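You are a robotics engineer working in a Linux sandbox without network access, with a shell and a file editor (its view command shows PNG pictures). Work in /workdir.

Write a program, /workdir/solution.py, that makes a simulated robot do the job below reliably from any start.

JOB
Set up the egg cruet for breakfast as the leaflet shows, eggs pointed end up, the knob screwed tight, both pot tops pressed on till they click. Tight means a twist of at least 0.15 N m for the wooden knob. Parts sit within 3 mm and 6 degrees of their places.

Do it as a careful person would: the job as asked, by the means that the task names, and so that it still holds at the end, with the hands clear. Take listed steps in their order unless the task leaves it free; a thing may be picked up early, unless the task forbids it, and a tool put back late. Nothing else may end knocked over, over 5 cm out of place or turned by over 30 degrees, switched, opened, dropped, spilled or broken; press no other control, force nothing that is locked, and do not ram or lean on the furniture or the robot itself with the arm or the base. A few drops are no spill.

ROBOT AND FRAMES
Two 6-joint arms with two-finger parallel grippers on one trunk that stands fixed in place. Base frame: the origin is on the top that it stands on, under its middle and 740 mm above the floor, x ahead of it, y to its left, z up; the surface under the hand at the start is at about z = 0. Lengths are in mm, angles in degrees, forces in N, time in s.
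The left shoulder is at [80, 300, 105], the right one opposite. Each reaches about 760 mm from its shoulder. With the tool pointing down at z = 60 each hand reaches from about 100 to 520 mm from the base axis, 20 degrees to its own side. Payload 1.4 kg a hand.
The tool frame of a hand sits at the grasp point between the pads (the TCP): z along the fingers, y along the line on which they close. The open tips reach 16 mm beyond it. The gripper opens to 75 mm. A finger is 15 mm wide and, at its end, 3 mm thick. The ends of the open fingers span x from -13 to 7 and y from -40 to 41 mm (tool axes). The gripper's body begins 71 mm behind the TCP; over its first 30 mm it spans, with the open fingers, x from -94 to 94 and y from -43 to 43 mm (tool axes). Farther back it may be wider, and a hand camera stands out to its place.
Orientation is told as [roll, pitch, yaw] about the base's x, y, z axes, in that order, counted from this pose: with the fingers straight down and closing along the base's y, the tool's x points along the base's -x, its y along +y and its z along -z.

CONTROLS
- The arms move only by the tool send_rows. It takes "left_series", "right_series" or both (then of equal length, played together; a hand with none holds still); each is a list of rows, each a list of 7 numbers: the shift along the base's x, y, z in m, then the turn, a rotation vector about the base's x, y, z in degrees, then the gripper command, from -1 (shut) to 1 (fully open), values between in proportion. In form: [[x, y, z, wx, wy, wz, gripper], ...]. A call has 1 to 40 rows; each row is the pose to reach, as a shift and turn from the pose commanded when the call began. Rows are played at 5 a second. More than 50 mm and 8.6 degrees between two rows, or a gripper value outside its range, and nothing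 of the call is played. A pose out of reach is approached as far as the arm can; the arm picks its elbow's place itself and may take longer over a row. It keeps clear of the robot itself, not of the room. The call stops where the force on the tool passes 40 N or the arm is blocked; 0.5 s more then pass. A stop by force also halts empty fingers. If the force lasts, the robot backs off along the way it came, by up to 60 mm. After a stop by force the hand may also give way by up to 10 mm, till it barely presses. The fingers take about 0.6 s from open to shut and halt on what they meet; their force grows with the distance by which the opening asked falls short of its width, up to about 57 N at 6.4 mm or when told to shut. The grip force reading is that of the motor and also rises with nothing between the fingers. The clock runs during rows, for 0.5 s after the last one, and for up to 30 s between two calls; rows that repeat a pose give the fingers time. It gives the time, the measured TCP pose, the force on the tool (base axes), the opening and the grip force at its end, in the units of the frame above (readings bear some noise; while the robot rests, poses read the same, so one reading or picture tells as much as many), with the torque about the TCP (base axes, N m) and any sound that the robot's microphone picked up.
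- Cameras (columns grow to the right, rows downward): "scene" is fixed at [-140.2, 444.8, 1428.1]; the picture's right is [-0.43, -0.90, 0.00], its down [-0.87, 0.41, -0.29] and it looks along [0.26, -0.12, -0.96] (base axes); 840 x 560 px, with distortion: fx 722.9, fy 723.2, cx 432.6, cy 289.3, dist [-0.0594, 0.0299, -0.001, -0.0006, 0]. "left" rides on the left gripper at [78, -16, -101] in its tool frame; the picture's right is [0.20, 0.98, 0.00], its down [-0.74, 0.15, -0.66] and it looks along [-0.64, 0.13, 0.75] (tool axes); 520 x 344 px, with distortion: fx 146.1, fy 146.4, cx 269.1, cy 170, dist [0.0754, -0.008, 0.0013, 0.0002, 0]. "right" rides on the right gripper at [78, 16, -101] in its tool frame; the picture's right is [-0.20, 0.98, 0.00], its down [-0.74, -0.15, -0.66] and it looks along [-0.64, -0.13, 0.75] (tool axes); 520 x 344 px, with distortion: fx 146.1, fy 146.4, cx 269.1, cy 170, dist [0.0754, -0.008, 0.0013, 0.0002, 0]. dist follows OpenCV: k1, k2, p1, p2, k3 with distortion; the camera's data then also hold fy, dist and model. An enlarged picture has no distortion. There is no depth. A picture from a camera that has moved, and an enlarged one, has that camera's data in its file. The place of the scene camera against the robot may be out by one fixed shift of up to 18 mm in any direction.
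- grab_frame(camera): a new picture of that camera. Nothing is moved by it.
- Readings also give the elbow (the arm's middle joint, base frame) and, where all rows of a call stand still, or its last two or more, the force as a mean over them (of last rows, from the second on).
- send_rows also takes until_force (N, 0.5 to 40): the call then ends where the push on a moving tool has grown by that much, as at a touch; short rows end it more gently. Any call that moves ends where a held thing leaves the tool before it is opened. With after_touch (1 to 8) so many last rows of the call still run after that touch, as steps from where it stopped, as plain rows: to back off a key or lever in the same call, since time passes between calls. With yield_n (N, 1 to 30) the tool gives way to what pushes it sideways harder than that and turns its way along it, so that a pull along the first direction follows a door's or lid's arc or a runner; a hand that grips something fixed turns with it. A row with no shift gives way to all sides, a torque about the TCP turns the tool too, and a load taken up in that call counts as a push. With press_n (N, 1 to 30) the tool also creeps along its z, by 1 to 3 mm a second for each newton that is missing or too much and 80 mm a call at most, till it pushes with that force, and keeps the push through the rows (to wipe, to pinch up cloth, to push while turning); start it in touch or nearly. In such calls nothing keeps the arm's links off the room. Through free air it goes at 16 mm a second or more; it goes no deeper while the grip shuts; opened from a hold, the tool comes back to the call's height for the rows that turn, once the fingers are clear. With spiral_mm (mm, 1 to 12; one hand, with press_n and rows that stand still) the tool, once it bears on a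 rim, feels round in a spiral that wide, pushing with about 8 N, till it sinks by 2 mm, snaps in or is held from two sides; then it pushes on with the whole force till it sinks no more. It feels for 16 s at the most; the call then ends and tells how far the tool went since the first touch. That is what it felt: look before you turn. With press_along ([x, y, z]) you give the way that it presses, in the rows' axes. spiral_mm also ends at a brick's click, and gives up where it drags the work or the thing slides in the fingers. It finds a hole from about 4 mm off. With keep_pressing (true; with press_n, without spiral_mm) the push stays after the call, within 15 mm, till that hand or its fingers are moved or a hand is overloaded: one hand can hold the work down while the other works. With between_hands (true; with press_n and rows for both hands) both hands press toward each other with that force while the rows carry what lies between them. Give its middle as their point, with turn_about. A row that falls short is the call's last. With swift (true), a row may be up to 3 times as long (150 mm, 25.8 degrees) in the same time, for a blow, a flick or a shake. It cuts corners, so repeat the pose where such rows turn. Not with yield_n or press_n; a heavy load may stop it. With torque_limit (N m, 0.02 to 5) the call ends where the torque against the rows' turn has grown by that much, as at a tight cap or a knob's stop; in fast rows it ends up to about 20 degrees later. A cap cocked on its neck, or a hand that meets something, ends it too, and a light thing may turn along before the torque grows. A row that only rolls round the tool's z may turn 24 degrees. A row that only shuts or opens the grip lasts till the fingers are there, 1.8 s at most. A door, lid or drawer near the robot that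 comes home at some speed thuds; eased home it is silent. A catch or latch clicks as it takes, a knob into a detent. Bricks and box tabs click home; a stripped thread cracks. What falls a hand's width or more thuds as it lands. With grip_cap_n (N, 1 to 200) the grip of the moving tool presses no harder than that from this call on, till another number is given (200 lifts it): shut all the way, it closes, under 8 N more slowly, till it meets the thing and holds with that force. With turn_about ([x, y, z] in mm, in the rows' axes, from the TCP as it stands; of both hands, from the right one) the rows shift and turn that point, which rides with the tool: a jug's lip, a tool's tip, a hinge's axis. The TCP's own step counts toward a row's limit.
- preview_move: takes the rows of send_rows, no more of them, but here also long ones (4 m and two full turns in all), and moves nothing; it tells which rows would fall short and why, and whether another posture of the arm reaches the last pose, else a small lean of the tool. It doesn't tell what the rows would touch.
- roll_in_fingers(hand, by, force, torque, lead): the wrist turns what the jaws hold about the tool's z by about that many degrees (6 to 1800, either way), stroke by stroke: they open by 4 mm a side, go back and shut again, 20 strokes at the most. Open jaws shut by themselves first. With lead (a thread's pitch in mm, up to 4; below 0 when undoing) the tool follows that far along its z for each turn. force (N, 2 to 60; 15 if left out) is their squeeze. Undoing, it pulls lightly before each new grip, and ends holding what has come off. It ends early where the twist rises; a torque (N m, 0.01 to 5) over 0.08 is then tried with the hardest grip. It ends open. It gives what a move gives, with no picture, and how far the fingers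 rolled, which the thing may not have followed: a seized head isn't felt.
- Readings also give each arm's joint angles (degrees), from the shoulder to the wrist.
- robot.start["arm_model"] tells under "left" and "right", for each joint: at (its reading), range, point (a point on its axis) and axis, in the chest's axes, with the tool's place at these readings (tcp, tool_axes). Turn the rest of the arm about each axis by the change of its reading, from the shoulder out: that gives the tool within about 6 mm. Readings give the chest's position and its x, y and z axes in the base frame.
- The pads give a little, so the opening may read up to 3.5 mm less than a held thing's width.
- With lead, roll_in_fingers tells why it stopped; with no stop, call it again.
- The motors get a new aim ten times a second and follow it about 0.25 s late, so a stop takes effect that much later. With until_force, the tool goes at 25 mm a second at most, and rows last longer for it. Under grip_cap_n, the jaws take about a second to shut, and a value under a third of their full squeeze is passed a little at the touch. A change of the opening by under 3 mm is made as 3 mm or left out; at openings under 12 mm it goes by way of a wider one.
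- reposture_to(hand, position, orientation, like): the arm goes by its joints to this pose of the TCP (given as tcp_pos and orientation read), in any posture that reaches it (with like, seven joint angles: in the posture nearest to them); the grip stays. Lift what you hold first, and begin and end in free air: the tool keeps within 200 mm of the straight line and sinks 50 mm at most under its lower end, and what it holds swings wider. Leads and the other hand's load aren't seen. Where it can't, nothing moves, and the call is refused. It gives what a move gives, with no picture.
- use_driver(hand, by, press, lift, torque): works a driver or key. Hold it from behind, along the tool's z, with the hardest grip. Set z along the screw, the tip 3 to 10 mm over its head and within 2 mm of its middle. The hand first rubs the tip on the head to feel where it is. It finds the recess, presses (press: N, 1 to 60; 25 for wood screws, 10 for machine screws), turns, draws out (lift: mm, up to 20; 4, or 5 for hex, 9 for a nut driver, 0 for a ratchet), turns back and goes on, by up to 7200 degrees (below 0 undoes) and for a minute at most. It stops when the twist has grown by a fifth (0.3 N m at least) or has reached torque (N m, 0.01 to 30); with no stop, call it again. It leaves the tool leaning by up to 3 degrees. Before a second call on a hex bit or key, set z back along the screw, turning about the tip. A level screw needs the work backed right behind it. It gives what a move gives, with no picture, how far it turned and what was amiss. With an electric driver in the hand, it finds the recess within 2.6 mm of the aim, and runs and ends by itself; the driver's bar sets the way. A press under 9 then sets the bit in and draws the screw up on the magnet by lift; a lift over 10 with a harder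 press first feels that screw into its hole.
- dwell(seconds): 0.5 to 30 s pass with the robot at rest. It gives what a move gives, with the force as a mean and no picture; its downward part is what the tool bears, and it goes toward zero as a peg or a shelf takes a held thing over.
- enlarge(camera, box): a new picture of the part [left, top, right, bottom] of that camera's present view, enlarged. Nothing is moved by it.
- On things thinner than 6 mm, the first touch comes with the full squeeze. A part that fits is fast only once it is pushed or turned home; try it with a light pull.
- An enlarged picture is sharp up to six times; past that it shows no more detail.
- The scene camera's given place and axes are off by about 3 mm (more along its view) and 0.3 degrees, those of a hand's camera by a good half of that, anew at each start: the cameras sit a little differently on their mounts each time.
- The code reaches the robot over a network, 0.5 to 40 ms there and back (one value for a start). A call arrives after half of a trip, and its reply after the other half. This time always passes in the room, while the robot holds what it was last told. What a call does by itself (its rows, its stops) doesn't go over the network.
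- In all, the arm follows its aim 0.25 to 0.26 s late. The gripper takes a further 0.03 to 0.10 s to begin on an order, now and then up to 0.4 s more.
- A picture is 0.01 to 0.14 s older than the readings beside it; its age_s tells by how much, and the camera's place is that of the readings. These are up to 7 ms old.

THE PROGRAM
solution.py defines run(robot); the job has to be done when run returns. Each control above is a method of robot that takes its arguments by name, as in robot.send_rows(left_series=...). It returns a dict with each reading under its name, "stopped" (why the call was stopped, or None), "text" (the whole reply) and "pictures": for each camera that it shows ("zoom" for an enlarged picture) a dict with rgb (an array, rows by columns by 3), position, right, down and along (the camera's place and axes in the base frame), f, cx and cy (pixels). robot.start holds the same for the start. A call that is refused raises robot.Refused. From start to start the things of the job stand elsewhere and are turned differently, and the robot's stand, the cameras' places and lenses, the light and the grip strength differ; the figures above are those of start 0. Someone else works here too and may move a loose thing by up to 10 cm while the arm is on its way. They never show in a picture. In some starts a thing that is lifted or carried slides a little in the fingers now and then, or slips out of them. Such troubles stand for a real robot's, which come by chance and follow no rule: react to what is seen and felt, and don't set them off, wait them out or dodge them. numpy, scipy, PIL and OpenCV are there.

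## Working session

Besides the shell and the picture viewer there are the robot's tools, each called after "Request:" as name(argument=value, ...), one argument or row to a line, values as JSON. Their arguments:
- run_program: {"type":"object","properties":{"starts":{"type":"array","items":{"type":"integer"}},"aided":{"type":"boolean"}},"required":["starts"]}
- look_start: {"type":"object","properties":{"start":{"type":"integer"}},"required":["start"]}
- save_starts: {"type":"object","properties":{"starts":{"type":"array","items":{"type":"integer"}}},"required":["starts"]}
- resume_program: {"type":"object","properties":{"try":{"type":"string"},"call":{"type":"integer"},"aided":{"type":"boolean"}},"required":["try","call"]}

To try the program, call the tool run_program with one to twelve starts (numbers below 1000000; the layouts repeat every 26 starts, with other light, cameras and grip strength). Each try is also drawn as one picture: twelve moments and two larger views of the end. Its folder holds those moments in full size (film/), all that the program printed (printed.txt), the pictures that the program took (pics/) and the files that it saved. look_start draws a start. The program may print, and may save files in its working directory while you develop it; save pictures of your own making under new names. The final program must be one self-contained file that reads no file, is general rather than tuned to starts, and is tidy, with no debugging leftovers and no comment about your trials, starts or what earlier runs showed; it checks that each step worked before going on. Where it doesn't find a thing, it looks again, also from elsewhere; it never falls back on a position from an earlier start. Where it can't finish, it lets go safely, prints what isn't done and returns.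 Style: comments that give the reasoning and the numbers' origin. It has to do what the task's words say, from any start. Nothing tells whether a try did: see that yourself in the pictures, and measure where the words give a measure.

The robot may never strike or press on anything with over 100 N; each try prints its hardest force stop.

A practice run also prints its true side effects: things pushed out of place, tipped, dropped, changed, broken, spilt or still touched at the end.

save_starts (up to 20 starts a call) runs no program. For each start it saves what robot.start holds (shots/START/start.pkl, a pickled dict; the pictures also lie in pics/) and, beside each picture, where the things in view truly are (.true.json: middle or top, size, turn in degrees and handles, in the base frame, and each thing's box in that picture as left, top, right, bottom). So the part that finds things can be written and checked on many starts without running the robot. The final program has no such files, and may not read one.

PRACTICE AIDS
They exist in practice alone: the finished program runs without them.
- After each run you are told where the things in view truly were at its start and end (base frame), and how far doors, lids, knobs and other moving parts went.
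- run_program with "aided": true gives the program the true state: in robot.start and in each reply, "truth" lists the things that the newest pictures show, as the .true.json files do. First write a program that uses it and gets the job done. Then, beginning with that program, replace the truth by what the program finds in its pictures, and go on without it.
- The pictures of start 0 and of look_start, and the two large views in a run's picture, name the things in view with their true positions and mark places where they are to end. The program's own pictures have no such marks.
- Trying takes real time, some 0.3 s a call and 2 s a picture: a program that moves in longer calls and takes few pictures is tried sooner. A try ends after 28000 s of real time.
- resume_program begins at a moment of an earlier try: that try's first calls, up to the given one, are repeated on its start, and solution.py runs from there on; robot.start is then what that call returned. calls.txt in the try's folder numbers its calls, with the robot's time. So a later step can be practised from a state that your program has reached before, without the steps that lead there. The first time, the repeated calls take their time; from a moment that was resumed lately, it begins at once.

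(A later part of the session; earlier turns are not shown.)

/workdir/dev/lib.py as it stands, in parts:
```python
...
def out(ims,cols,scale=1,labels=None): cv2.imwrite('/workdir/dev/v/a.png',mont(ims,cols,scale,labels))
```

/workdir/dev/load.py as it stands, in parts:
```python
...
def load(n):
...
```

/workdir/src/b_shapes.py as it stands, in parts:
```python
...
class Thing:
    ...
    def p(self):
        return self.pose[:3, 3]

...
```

```bash
cd /workdir; cat dev/build.py dev/rec.py dev/lib.py dev/load.py dev/view.py dev/sh.py dev/replay.py
```

```text
# build.py final | build.py main.py [RUN CALL]
import sys,glob,re,pickle,base64,zlib
sys.path.insert(0,'/workdir/dev')
src=''.join(open(f).read().rstrip('\n')+'\n\n\n' for f in sorted(glob.glob('/workdir/src/*.py')))
if sys.argv[1]=='final':
    src=''.join(l for l in src.splitlines(True) if '#DEV' not in l).rstrip('\n')+'\n'
else:
    src+=open('/workdir/dev/rec.py').read()+'\nSTATE=None\n'
    if len(sys.argv)>2:
        from load import rundir
        f=open(rundir(sys.argv[2])+'/states.pkl','rb');S=[]
        while True:
            try: S.append(pickle.load(f))
            except Exception: break
        s=[x for x in S if x[1] in('bring','look') and x[0]<=int(sys.argv[3])][-1];print('state at',s[0],s[1])
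        src+='STATE=_pk.loads(_zl.decompress(_b64.b64decode(%r)))\n'%base64.b64encode(zlib.compress(pickle.dumps(s[3])))
    src+=''.join(open('/workdir/dev/'+f).read()+'\n' for f in sys.argv[1].split(','))
open('/workdir/solution.py','w').write(src);compile(src,'s','exec');print(len(src.splitlines()),'lines')

import pickle as _pk, time as _time, base64 as _b64, zlib as _zl
np.set_printoptions(precision=2,suppress=True,linewidth=250)
_say=open('say.txt','w');_REC=[]
def say(*a):
    print(_REC[0]._n-1 if _REC else 0,*[round(float(x),2) if isinstance(x,(float,np.floating)) else x for x in a],file=_say,flush=True)
def _thing(t,T):
    s=t.seat
    return dict(kind=t.kind,name=t.name,pose=t.pose,doubt=t.doubt,extra={k:v for k,v in vars(t).items() if k not in('kind','name','pose','doubt','solids','parent','seat')},
                seat=s and (T.index(s.host) if s.host in T else -1,s.local,s.depth))
def dump_state(b):
    T=b.things
    return dict(things=[_thing(t,T) for t in T],arms=[dict({k:v for k,v in vars(a).items() if k not in('robot','reply','held')},held=T.index(a.held) if a.held else None) for a in b.arms],
                more={k:(('T',v.pose,v.doubt) if isinstance(v,Thing) else v) for k,v in vars(b).items() if k in KEEP})
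KEEP=('eye','done','shunned')
def load_state(b,S,pose=False):
    b.things=[Thing(d['kind'],d['pose'],d['doubt'],name=d['name']) for d in S['things']]
    for t,d in zip(b.things,S['things']):
        vars(t).update(d['extra'])
        if d['seat']: t.seat=Seat(b.things[d['seat'][0]] if d['seat'][0]>=0 else b.stand,*d['seat'][1:])
    for a,d in zip(b.arms,S['arms']):
        vars(a).update({k:v for k,v in d.items() if pose or k not in('q','width','force','torque')});a.held=None if d['held'] is None else b.things[d['held']]
    for k,v in S['more'].items():
        if isinstance(v,tuple) and v[0]=='T': getattr(b,k).pose,getattr(b,k).doubt=v[1:]
        else: setattr(b,k,v)
class Rec:
    """development only: records calls and replies"""
    def __init__(self, robot):
        self._r=robot; self.start=robot.start; self.Refused=robot.Refused; self._f=open('log.pkl','wb'); self._s=open('states.pkl','wb'); self._n=0; self.tag=''
        self._put('start',{},robot.start);_REC.append(self)
        if STATE:
            P={c:self.grab_frame(camera=c) for c in('scene','left','right')};self.start=dict(self.dwell(seconds=.5),pictures={c:r['pictures'][c] for c,r in P.items()})
    def _put(self,name,kw,r):
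        d={k:v for k,v in r.items() if k!='pictures'}
        d['pictures']={c:{k:v for k,v in p.items() if k!='rgb'} for c,p in (r.get('pictures') or {}).items()}
        _pk.dump((self._n,name,kw,d,self.tag),self._f); self._f.flush(); self._n+=1
    def state(self,b,what,*args):
        _pk.dump((self._n-1,what,args,dump_state(b)),self._s);self._s.flush()
    def fitted(self,pictures,things,screens):
        _pk.dump((self._n-1,'fitted',(len(pictures),pictures[0].camera.pose,screens[0].pose),[(t.kind,t.pose,t.name,t.score,t.count) for t in things]),self._s);self._s.flush()
    def __getattr__(self,name):
        def call(**kw):
            r=getattr(self._r,name)(**kw); self._put(name,kw,r); return r
        return call
import sys,glob,json,time;sys.path.insert(0,'/workdir/dev')
for _f in sorted(glob.glob('/workdir/src/*.py')): exec(compile(open(_f).read(),_f,'exec'))
from load import *
def overlay(pic,things,screens=(),scale=1,sp=3,gamma=1,im=None,col=(0,0,255)):
    if im is None: im=cv2.resize(((pic.rgb[:,:,::-1]/255)**gamma*255).astype(np.uint8),None,fx=scale,fy=scale,interpolation=cv2.INTER_CUBIC)
    for u in Edges(pic,things,screens,sp).pixels:
        x,y=np.round((u+.5)*scale-.5).astype(int);im[y,x]=col
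        if scale>1.5: im[y:y+2,x:x+2]=col
    return im
def out(ims,cols,scale=1,labels=None): cv2.imwrite('/workdir/dev/v/a.png',mont(ims,cols,scale,labels))
import pickle,glob,cv2,numpy as np,sys,re,os
sys.path.insert(0,'/workdir/dev')
from mont import mont
np.set_printoptions(precision=2,suppress=True,linewidth=200)
def rundir(n):
    a=str(n).split('_'); return sorted(glob.glob(f'/workdir/runs/{int(a[0]):03d}_'+('start'+a[1] if len(a)>1 else '*')))[0]
class LP(dict):
    def __missing__(s,k):
        if k=='rgb': return cv2.imread(s['file'])[:,:,::-1].copy()
        raise KeyError(k)
def load(n):
    d=rundir(n);f=open(d+'/log.pkl','rb');L=[]
    while True:
        try: L.append(pickle.load(f))
        except Exception: break
    fs=sorted([x for x in glob.glob(d+'/pics/*.png') if not os.path.basename(x).startswith('000_')],key=lambda x:int(os.path.basename(x).split('_')[0]))
    pics={};last=L[0][3];i=0
    for n_,name,kw,r,tag in L:
        if 'left_tcp_pos' in r: last=r
        for c,p in list(r['pictures'].items()):
            p=LP(p);r['pictures'][c]=p
            if name=='start': p['file']=f'{d}/pics/000_{c}.png';k=c
            else:
                if i>=len(fs): continue
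                p['file']=fs[i];k=int(os.path.basename(fs[i]).split('_')[0]);i+=1
            p['cam']=kw.get('camera',c);p['read']=last;p['tag']=tag;p['call']=n_;p['reply']=r;pics[k]=p
    return L,pics
import sys,glob; sys.path.insert(0,'dev')
from mont import *
# view.py run cols scale n n n
from load import rundir
d=rundir(sys.argv[1]);cols=int(sys.argv[2]);sc=float(sys.argv[3])
fs=[glob.glob(f'{d}/pics/{int(n):03d}_*.png')[0] for n in sys.argv[4:]]
cv2.imwrite('dev/v/a.png',mont([cv2.imread(f) for f in fs],cols,sc,sys.argv[4:]))
# sh.py RUN cols scale [w|z|r] call call ...: pictures of looks with the fitted model (w wide, z zoom, r raw zoom)
exec(open('/workdir/dev/lib.py').read())
def states(run):
    f=open(rundir(run)+'/states.pkl','rb');S=[]
    while True:
        try: S.append(pickle.load(f))
        except Exception: return S
if __name__=='__main__':
    run=sys.argv[1];L,P=load(run);F={s[0]:s for s in states(run) if s[1]=='fitted'};ims=[];lab=[];mode='z'
    for a in sys.argv[4:]:
        if not a.isdigit(): mode=a;continue
        n,_,(k,cam,hand),T=F[min(x for x in F if x>=int(a))];c=Thing('camera',cam);T=[Thing(t[0],t[1]) for t in T]
        ps=[p for p in P.values() if p['call']<=n][-k:];p=ps[0] if mode in'wW' else ps[-1];pic=Picture(p,c)
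        h=Thing('hand',hand,solids=hand_solids(p['read'][p['cam']+'_width']),margin=.5)
        ims.append(((pic.rgb[:,:,::-1]/255)**.75*255).astype(np.uint8) if mode in'rW' else overlay(pic,T,[h],sp=4,gamma=.75,col=(0,255,0)));lab.append(str(n))
    out(ims,int(sys.argv[2]),float(sys.argv[3]),lab)
__name__,_n='x',__name__
exec(open('/workdir/dev/sh.py').read());__name__=_n
_src=open('/workdir/dev/rec.py').read().replace("open('say.txt','w')","sys.stdout");exec(_src)
class Fake:
    Refused=RuntimeError
    def __init__(s,L,n): s.L,s.n,s.start=L,n,(L[0][3] if len(L[0][3]['pictures'])==3 else dict(L[4][3],pictures={c:L[k+1][3]['pictures'][c] for k,c in enumerate(('scene','left','right'))}))
    def state(s,*a): pass
    def fitted(s,p,t,sc): s.last=(p,t,sc)
    def nxt(s,**kw):
        s.n+=1;return s.L[s.n][3]
    grab_frame=enlarge=nxt
_C={}
def at(run,n,what='look'):
    if run not in _C: _C[run]=load(run)[0],states(run)
    L,S=_C[run];s=[x for x in S if x[1]==what and x[0]<n][-1];job=Job(Fake(L,s[0]));load_state(job,s[3],True);return job,s[2]
def relook(run,n,pert=None):
    job,(h,details)=at(run,n);arm=job.arms[h=='right']
    if pert is not None: arm.rest=moved(arm.tool,np.array(pert,float))@inv(arm.tool)@arm.rest
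    job.look(arm,*details);return job,arm
```

```bash
cd /workdir; cat dev/e6.py dev/w16.py dev/e11.py
```

```text
def run(robot):
    robot=Rec(robot)
    arms=[Arm(robot,h) for h in SIDE]
    cam=Thing('camera',camera_pose(robot.start['pictures']['scene']));sc=Picture(robot.start['pictures']['scene'],cam)
    cells=grid(range(0,501,25),range(-650,701,25),15);stand=Thing('stand',margin=5)
    cells=cells[sc.holds(sc.project(cells))&~stand.hides(cells,cam.p)]
    def posture(a,swing,r,z,head=0,lean=25): return joints_for(turn(Z,swing*SIDE[a.hand])@frame((r,0,z))@aim(head,lean))
    for a in arms:
        p=chain(a.q)[-1][:3,3];a.play(rows_along([a.q,posture(a,a.q[0]*SIDE[a.hand],norm(p[:2]),200)]))
    for k in range(3):
        for a in arms:
            C=[posture(a,s,r,220) for s in range(-15,146,20) for r in (250,330)]
            hid=[(a.body(q).hides(cells,cam.p)*(1+2*(cells[:,0]>180))).sum() for q in C];a.park=C[int(np.argmin(hid))]
            a.play(rows_along([a.q,a.park]))
        seen=~np.any([a.body(a.q).hides(cells,cam.p) for a in arms],axis=0)
        if seen.sum()<8: break
        robot.tag='tiles%d'%k;robot.grab_frame(camera='scene')
        for b in tiles_over(sc,cells[seen]): robot.enlarge(camera='scene',box=b)
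        cells=cells[~seen]
        if len(cells)<8: break
    for a in arms:
        robot.tag='cal'
        for k,P in enumerate([(-10,260,215,0,20),(-25,280,205,50,35),(10,330,205,-50,35)]):
            a.play(rows_along([a.q,posture(a,*P)]));robot.grab_frame(camera=a.hand)
            if k==0:
                robot.tag='fing'
                for w in (75,45,15):
                    a.set_jaws(w);pic=Picture(robot.start['pictures'][a.hand],Thing('camera',a.mount))
                    robot.enlarge(camera=a.hand,box=box_around(pic,grid((-10,8),(-50,50),(20,-15)),90))
                robot.tag='cal'
        robot.tag='sweep'
        for sw in (-45,0,45,90):
            a.play(rows_along([a.q,posture(a,sw,200,190,0,12)]));robot.grab_frame(camera=a.hand)
            for b in ([70,0,290,146],[230,0,450,146]): robot.enlarge(camera=a.hand,box=b)
def world16(job):
    def add(kind,x,y,z=4,yaw=0,name=None):
        t=Thing(kind,frame((x,y,z))@turn(Z,float(yaw)),standing_doubt(kind,2.0),name=name);job.things.append(t);return t
    add('base',331.8,21,0,-86.9);add('column',433.1,231.7);add('tray',333.8,311,0,3.3);add('tray',335.1,-272.2,0,-.1)
    for p in [(233.9,404.5),(237.9,320.8),(243.6,220.9),(338.4,226.2)]: add('cup',*p)
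    for p in [(329.1,396.2),(333.8,311.2),(423.9,401.4),(428.4,316.6)]:
        n=add('nest',*p);add('egg',*p).seat=Seat(n,np.eye(4),12.)
    add('pot',350,-297.8,name='salt');add('pot',350,-363.8,name='pepper');b=add('block',439.9,-272.6)
    for y in (75,25,-25,-75): add('spoon',440,-272.7+y,8).seat=Seat(b,frame((0,y,4)),72.)
    l=add('leaflet',515.2,-75.9,0,1);l.pose=l.pose@turn(Y,30.);l.doubt=np.array([2,2,1,0,.5,1.])
    add('gallery',334.9,-204.7,4,-78.1);add('knob',234.9,-212.6);add('top',245,-297.7,name='gold');add('top',244.9,-363.8,name='silver')
def odd(r): return {k:v for k,v in r.items() if not k.startswith(('left','right','chest')) and k not in('text','t','truth','pictures') and v}
def run(robot):
    robot=Rec(robot);job=Job(robot);load_state(job,STATE);base=job.one('base');arm=job.arms[1];knob=job.one('knob');arm.jaws=0;arm.held=knob
    def tr(): return [(t['centre'],t['yaw']) for t in arm.reply.get('truth',[]) if 'base' in t['name']]
    def rep(w): say(w,'yaw',yaw_of(arm.tool),'F',arm.force,'T',arm.torque,arm.width,arm.reply['right_gripper_force'],odd(arm.reply),tr())
    grip=grip_pose('knob',0,15.)
    def stroke(squeeze,limit,rate):
        z=knob.p[2]
        def at(a): return frame(np.r_[base.p[:2],z])@turn(Z,a)@grip
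        arm.set_jaws(42.);arm.held=None
        arm.play(arm.joints(at(np.linspace(yaw_of(arm.tool),95,14)[1:])))
        knob.doubt=np.array([.5,.5,1.5,1,1,0])
        job.steer(arm,lambda:at(95.),lambda:knob.world(knob.skin(4.)),1.2)
        say('knob',base.local(knob.p),'base',base.p,yaw_of(base.pose))
        arm.set_jaws(0.,grip_cap_n=squeeze);rep('shut')
        for k in range(3):
            c=frame(np.r_[base.p[:2],0]);a=np.arange(rate,30.1,rate)
            ok=arm.play(arm.joints(c@turn(Z,-a)@inv(c)@arm.tool),torque_limit=limit);rep('turned %d'%squeeze)
            if not ok: break
    def off():
        arm.set_jaws(42.);arm.rise(35.);job.look(arm)
    try:
        stroke(15,.2,7.5);stroke(30,.25,3);stroke(57,.3,3);stroke(57,.45,3);stroke(57,.7,3);stroke(57,2,3);off()
        t=job.all('spoon')[0];job.pick(arm,t,grip_pose('spoon',0,30.))
        job.look(arm,carry(arm.tool@arm.in_hand,grid((-8,8),(-8,8),(-5,25))))
        a=job.arms[0];job.travel(arm,arm.joints(frame((330,-130,210))@aim(30.,30.)))
        for z in (190,):
            job.travel(a,a.joints(frame((300,-50,z))@aim(-65.,55.)));job.look(arm);job.look(a,t.world(t.skin(4.)),t.world(grid((-8,8),(-8,8),(-5,25))))
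    except Trouble as e: say('TROUBLE',e);print(e)
```

View /workdir/start0/pics/000_scene.png

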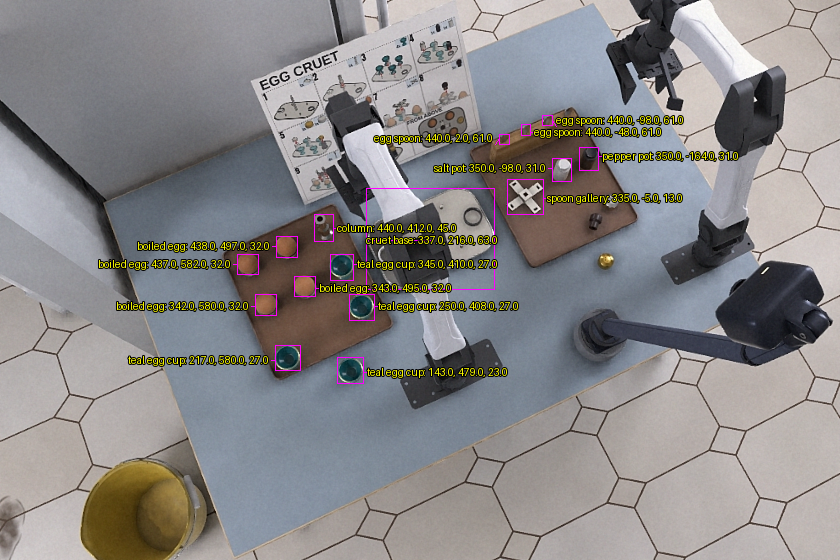

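```bash
cd /workdir; cat > dev/t17.py <<'E'
exec(open('/workdir/dev/lib.py').read())
for s in (0,1,4,5,6,7,8,10,14,16,17,20):
    L,P=load(f'11_{s}')
    import collections
    print(s,[(t,[k for k,p in P.items() if p['tag']==t]) for t in ('tiles0','tiles1','tiles2')], np.round(P['scene']['position']), round(P['scene']['f']))
L,P=load('11_0')
ks=[k for k,p in P.items() if p['tag'].startswith('tiles')]
out([P[k]['rgb'][:,:,::-1] for k in ks],3,.7,[str(k) for k in ks])
E
rm -f dev/v/a.png; python dev/t17.py; cat dev/mont.py; ls shots/0 shots/0/pics; ls runs/011_start0; python - <<'E'
import json
d=json.load(open('/workdir/shots/0/pics/000_scene.true.json'))
print(type(d), d if not isinstance(d,list) else len(d))
E
```

```text
0 [('tiles0', [9, 10, 11, 12, 13, 14, 15, 16, 17]), ('tiles1', [24, 25, 26]), ('tiles2', [])] [-140.  445. 1428.] 723
1 [('tiles0', [8, 9, 10, 11, 12, 13, 14]), ('tiles1', [21, 22, 23]), ('tiles2', [])] [ -76.  155. 1122.] 672
4 [('tiles0', [8, 9, 10, 11, 12, 13, 14, 15, 16, 17]), ('tiles1', [24, 25, 26]), ('tiles2', [])] [  41.  105. 1070.] 491
5 [('tiles0', [9, 10, 11, 12, 13, 14, 15, 16]), ('tiles1', [23, 24]), ('tiles2', [])] [-300.  747. 1144.] 670
6 [('tiles0', [7, 8, 9, 10, 11, 12]), ('tiles1', [17, 18, 19]), ('tiles2', [26, 27])] [ -924. -1411.  1247.] 723
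7 [('tiles0', [8, 9, 10, 11, 12, 13]), ('tiles1', [18, 19]), ('tiles2', [])] [  42.  -42. 1054.] 708
8 [('tiles0', [9, 10, 11, 12]), ('tiles1', [19, 20]), ('tiles2', [])] [-194. -520.  783.] 723
10 [('tiles0', [9, 10, 11, 12, 13, 14]), ('tiles1', [21, 22, 23]), ('tiles2', [])] [  32.  142. 1093.] 723
14 [('tiles0', [9, 10, 11, 12, 13, 14, 15, 16, 17]), ('tiles1', [24, 25, 26]), ('tiles2', [])] [  42.  369. 1141.] 488
16 [('tiles0', [9, 10, 11, 12, 13, 14, 15, 16]), ('tiles1', [23, 24, 25]), ('tiles2', [])] [ -55.   94. 1031.] 617
17 [('tiles0', [8, 9, 10, 11, 12]), ('tiles1', []), ('tiles2', [])] [-204. -351.  807.] 709
20 [('tiles0', [8, 9, 10, 11, 12, 13, 14, 15]), ('tiles1', [22, 23, 24]), ('tiles2', [])] [  18.  131. 1066.] 528
import cv2,numpy as np,sys
def mont(ims,cols,scale=1.0,labels=None):
    ims=[cv2.resize(i,None,fx=scale,fy=scale,interpolation=cv2.INTER_AREA if scale<1 else cv2.INTER_CUBIC) for i in ims]
    h=max(i.shape[0] for i in ims);w=max(i.shape[1] for i in ims)
    rows=(len(ims)+cols-1)//cols
    out=np.zeros((rows*h,cols*w,3),np.uint8)
    for k,i in enumerate(ims):
        i=i.copy()
        if i.ndim==2: i=cv2.cvtColor(i,cv2.COLOR_GRAY2BGR)
        if labels is not None: cv2.putText(i,str(labels[k]),(3,14),0,0.5,(0,0,255),1)
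        out[k//cols*h:k//cols*h+i.shape[0],k%cols*w:k%cols*w+i.shape[1]]=i
    return out
shots/0:
pics
start.pkl

shots/0/pics:
000_left.json
000_left.png
000_left.true.json
000_right.json
000_right.png
000_right.true.json
000_scene.json
000_scene.png
000_scene.true.json
calls.txt
film
film.png
log.pkl
pics
printed.txt
solution.py
<class 'dict'> {'time_s': 0.0, 'things': [{'name': 'cruet base', 'centre': [337.0, 216.0, 63.0], 'size': [250.0, 160.0, 125.0], 'yaw': -90.0, 'tilt': 0, 'foot_top_z': [0.0, 125.0], 'box': [366, 188, 494, 289]}, {'name': 'column', 'centre': [440.0, 412.0, 45.0], 'size': [30.0, 30.0, 82.0], 'yaw': -89.0, 'tilt': 0, 'foot_top_z': [4.0, 86.0], 'box': [314, 214, 333, 241]}, {'name': 'teal egg cup', 'centre': [217.0, 580.0, 27.0], 'size': [50.0, 50.0, 45.0], 'yaw': 98.0, 'tilt': 0, 'foot_top_z': [4.0, 49.0], 'box': [275, 345, 300, 370]}, {'name': 'boiled egg', 'centre': [342.0, 580.0, 32.0], 'size': [42.0, 42.0, 55.0], 'yaw': -89.0, 'tilt': 0, 'foot_top_z': [4.0, 59.0], 'box': [255, 294, 276, 315]}, {'name': 'teal egg cup', 'centre': [143.0, 479.0, 23.0], 'size': [50.0, 50.0, 45.0], 'yaw': 40.0, 'tilt': 0, 'foot_top_z': [0.0, 45.0], 'box': [337, 357, 363, 383]}, {'name': 'boiled egg', 'centre': [343.0, 495.0, 32.0], 'size': [42.0, 42.0, 55.0], 'yaw': -89.0, 'tilt': 0, 'foot_top_z': [4.0, 59.0], 'box': [294, 276, 315, 296]}, {'name': 'teal egg cup', 'centre': [250.0, 408.0, 27.0], 'size': [50.0, 50.0, 45.0], 'yaw': -89.0, 'tilt': 0, 'foot_top_z': [4.0, 49.0], 'box': [349, 294, 374, 320]}, {'name': 'boiled egg', 'centre': [437.0, 582.0, 32.0], 'size': [42.0, 42.0, 55.0], 'yaw': -89.0, 'tilt': 0, 'foot_top_z': [4.0, 59.0], 'box': [237, 254, 258, 274]}, {'name': 'teal egg cup', 'centre': [345.0, 410.0, 27.0], 'size': [50.0, 50.0, 45.0], 'yaw': -89.0, 'tilt':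 0, 'foot_top_z': [4.0, 49.0], 'box': [330, 254, 353, 280]}, {'name': 'boiled egg', 'centre': [438.0, 497.0, 32.0], 'size': [42.0, 42.0, 55.0], 'yaw': -89.0, 'tilt': 0, 'foot_top_z': [4.0, 59.0], 'box': [276, 236, 297, 257]}, {'name': 'salt pot', 'centre': [350.0, -98.0, 31.0], 'size': [32.0, 32.0, 54.0], 'yaw': -90.0, 'tilt': 0, 'foot_top_z': [4.0, 58.0], 'box': [552, 158, 571, 181]}, {'name': 'pepper pot', 'centre': [350.0, -164.0, 31.0], 'size': [32.0, 32.0, 54.0], 'yaw': -90.0, 'tilt': 0, 'foot_top_z': [4.0, 58.0], 'box': [579, 147, 598, 170]}, {'name': 'spoon gallery', 'centre': [335.0, -5.0, 13.0], 'size': [85.0, 85.0, 17.0], 'yaw': -78.0, 'tilt': 0, 'foot_top_z': [4.0, 21.0], 'box': [507, 179, 543, 214]}, {'name': 'egg spoon', 'centre': [440.0, 2.0, 61.0], 'size': [22.0, 6.0, 106.0], 'yaw': -90.0, 'tilt': 0, 'foot_top_z': [8.0, 114.0], 'box': [499, 134, 509, 144]}, {'name': 'egg spoon', 'centre': [440.0, -48.0, 61.0], 'size': [22.0, 6.0, 106.0], 'yaw': -90.0, 'tilt': 0, 'foot_top_z': [8.0, 114.0], 'box': [521, 124, 530, 135]}, {'name': 'egg spoon', 'centre': [440.0, -98.0, 61.0], 'size': [22.0, 6.0, 106.0], 'yaw': -90.0, 'tilt': 0, 'foot_top_z': [8.0, 114.0], 'box': [542, 115, 552, 125]}]}
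```

View /workdir/dev/v/a.png

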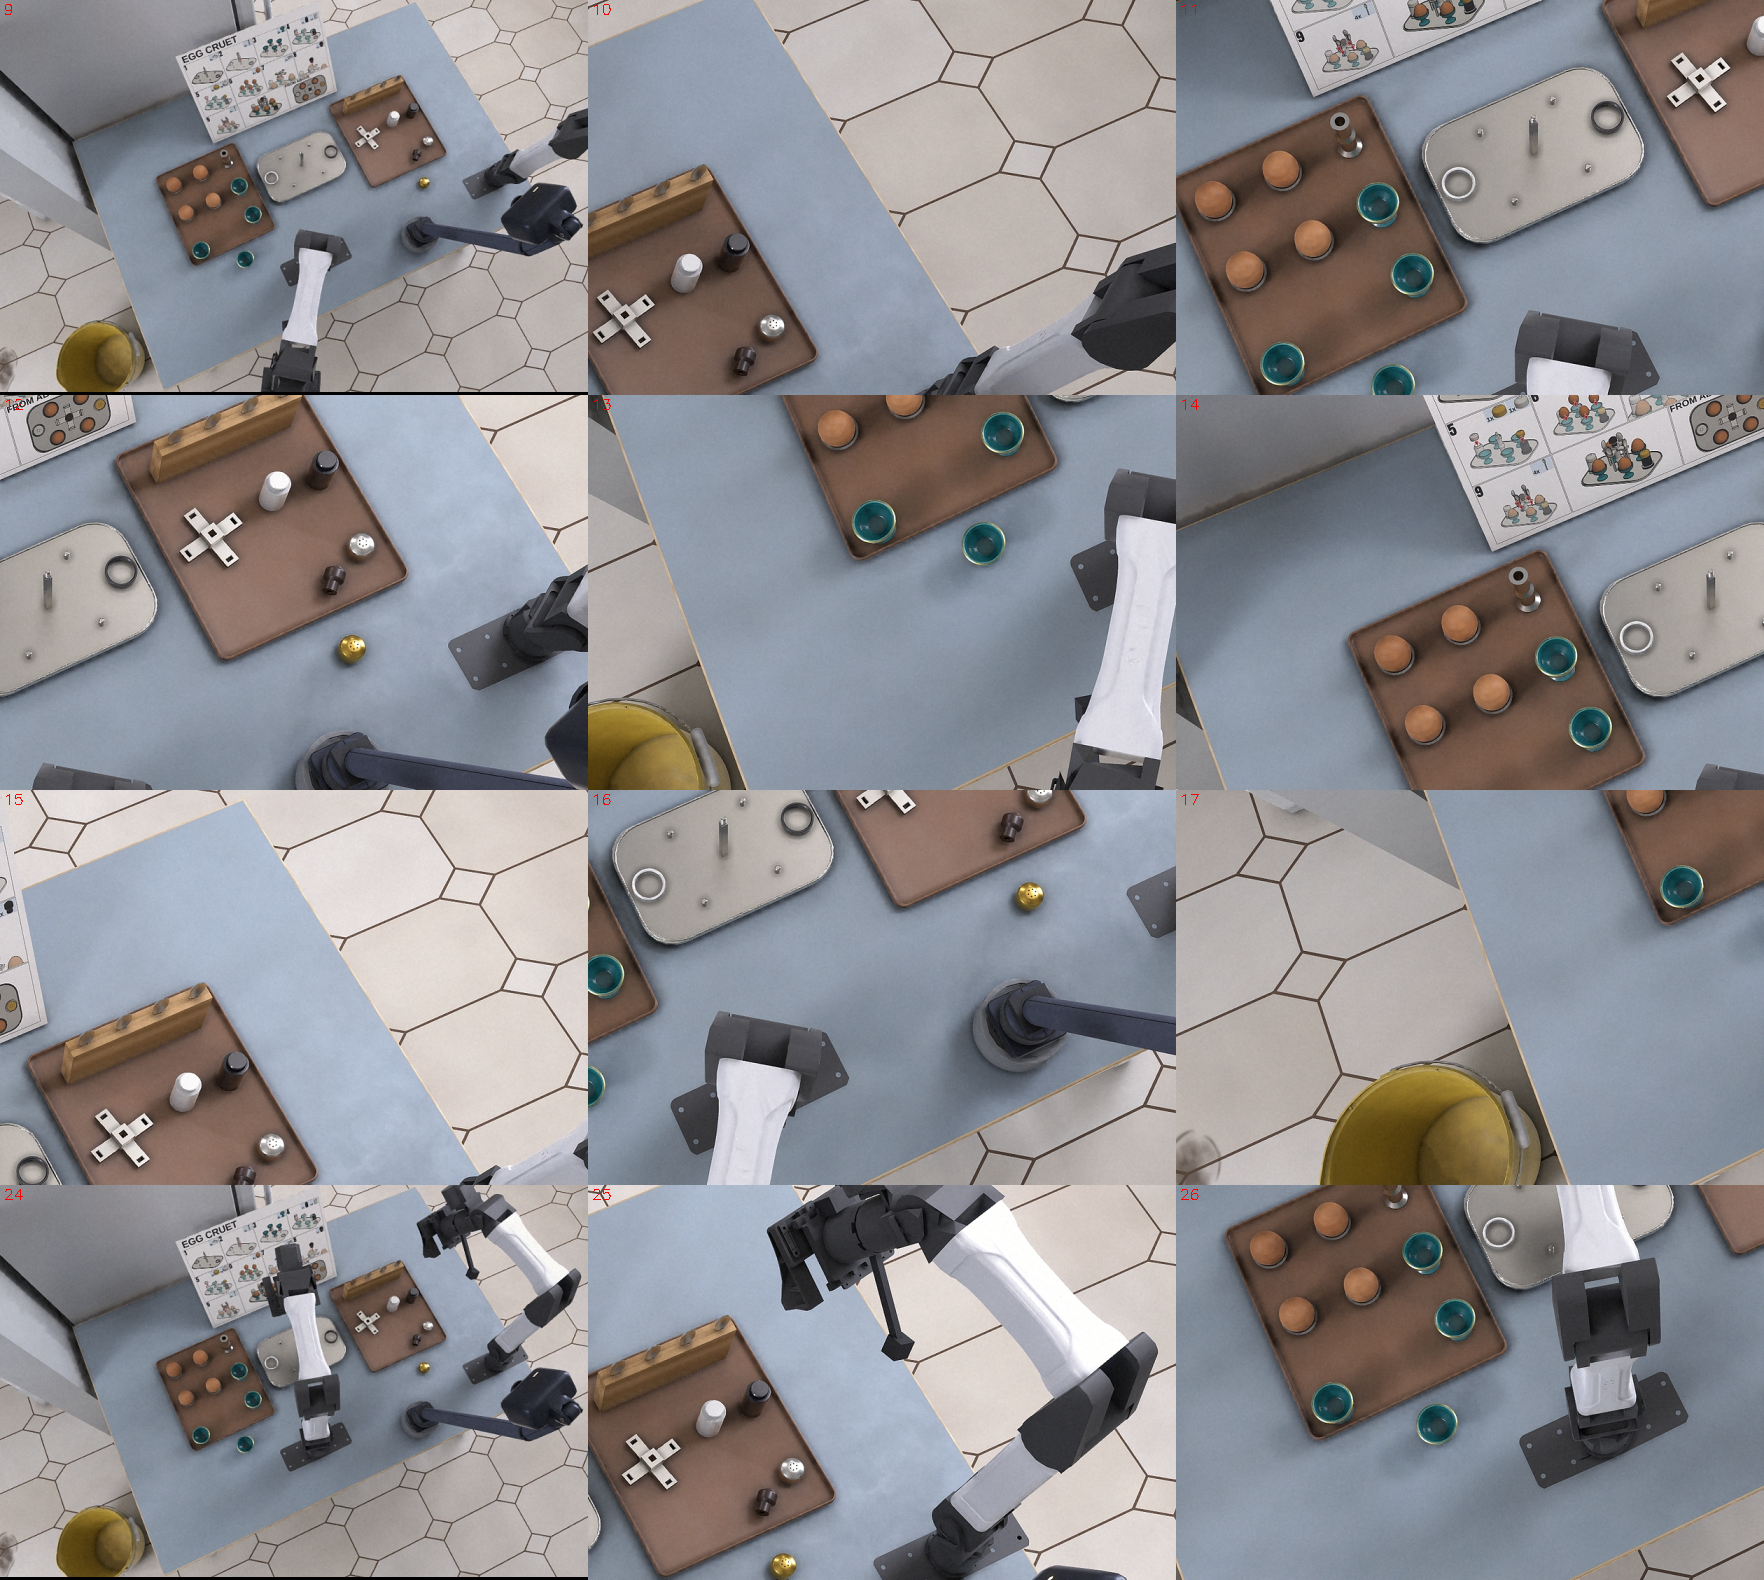

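```bash
cd /workdir; cat > dev/t17.py <<'E'
exec(open('/workdir/dev/lib.py').read())
ims=[];lab=[]
for s in (1,4,5,6,7,8,10,14,17,20):
    L,P=load(f'11_{s}')
    k=[k for k,p in P.items() if p['tag']=='tiles0'][0];ims.append(P[k]['rgb'][:,:,::-1]);lab.append(s)
out(ims[:9],3,.75,lab)
E
rm -f dev/v/a.png; python dev/t17.py
```

```text
(no output)
```

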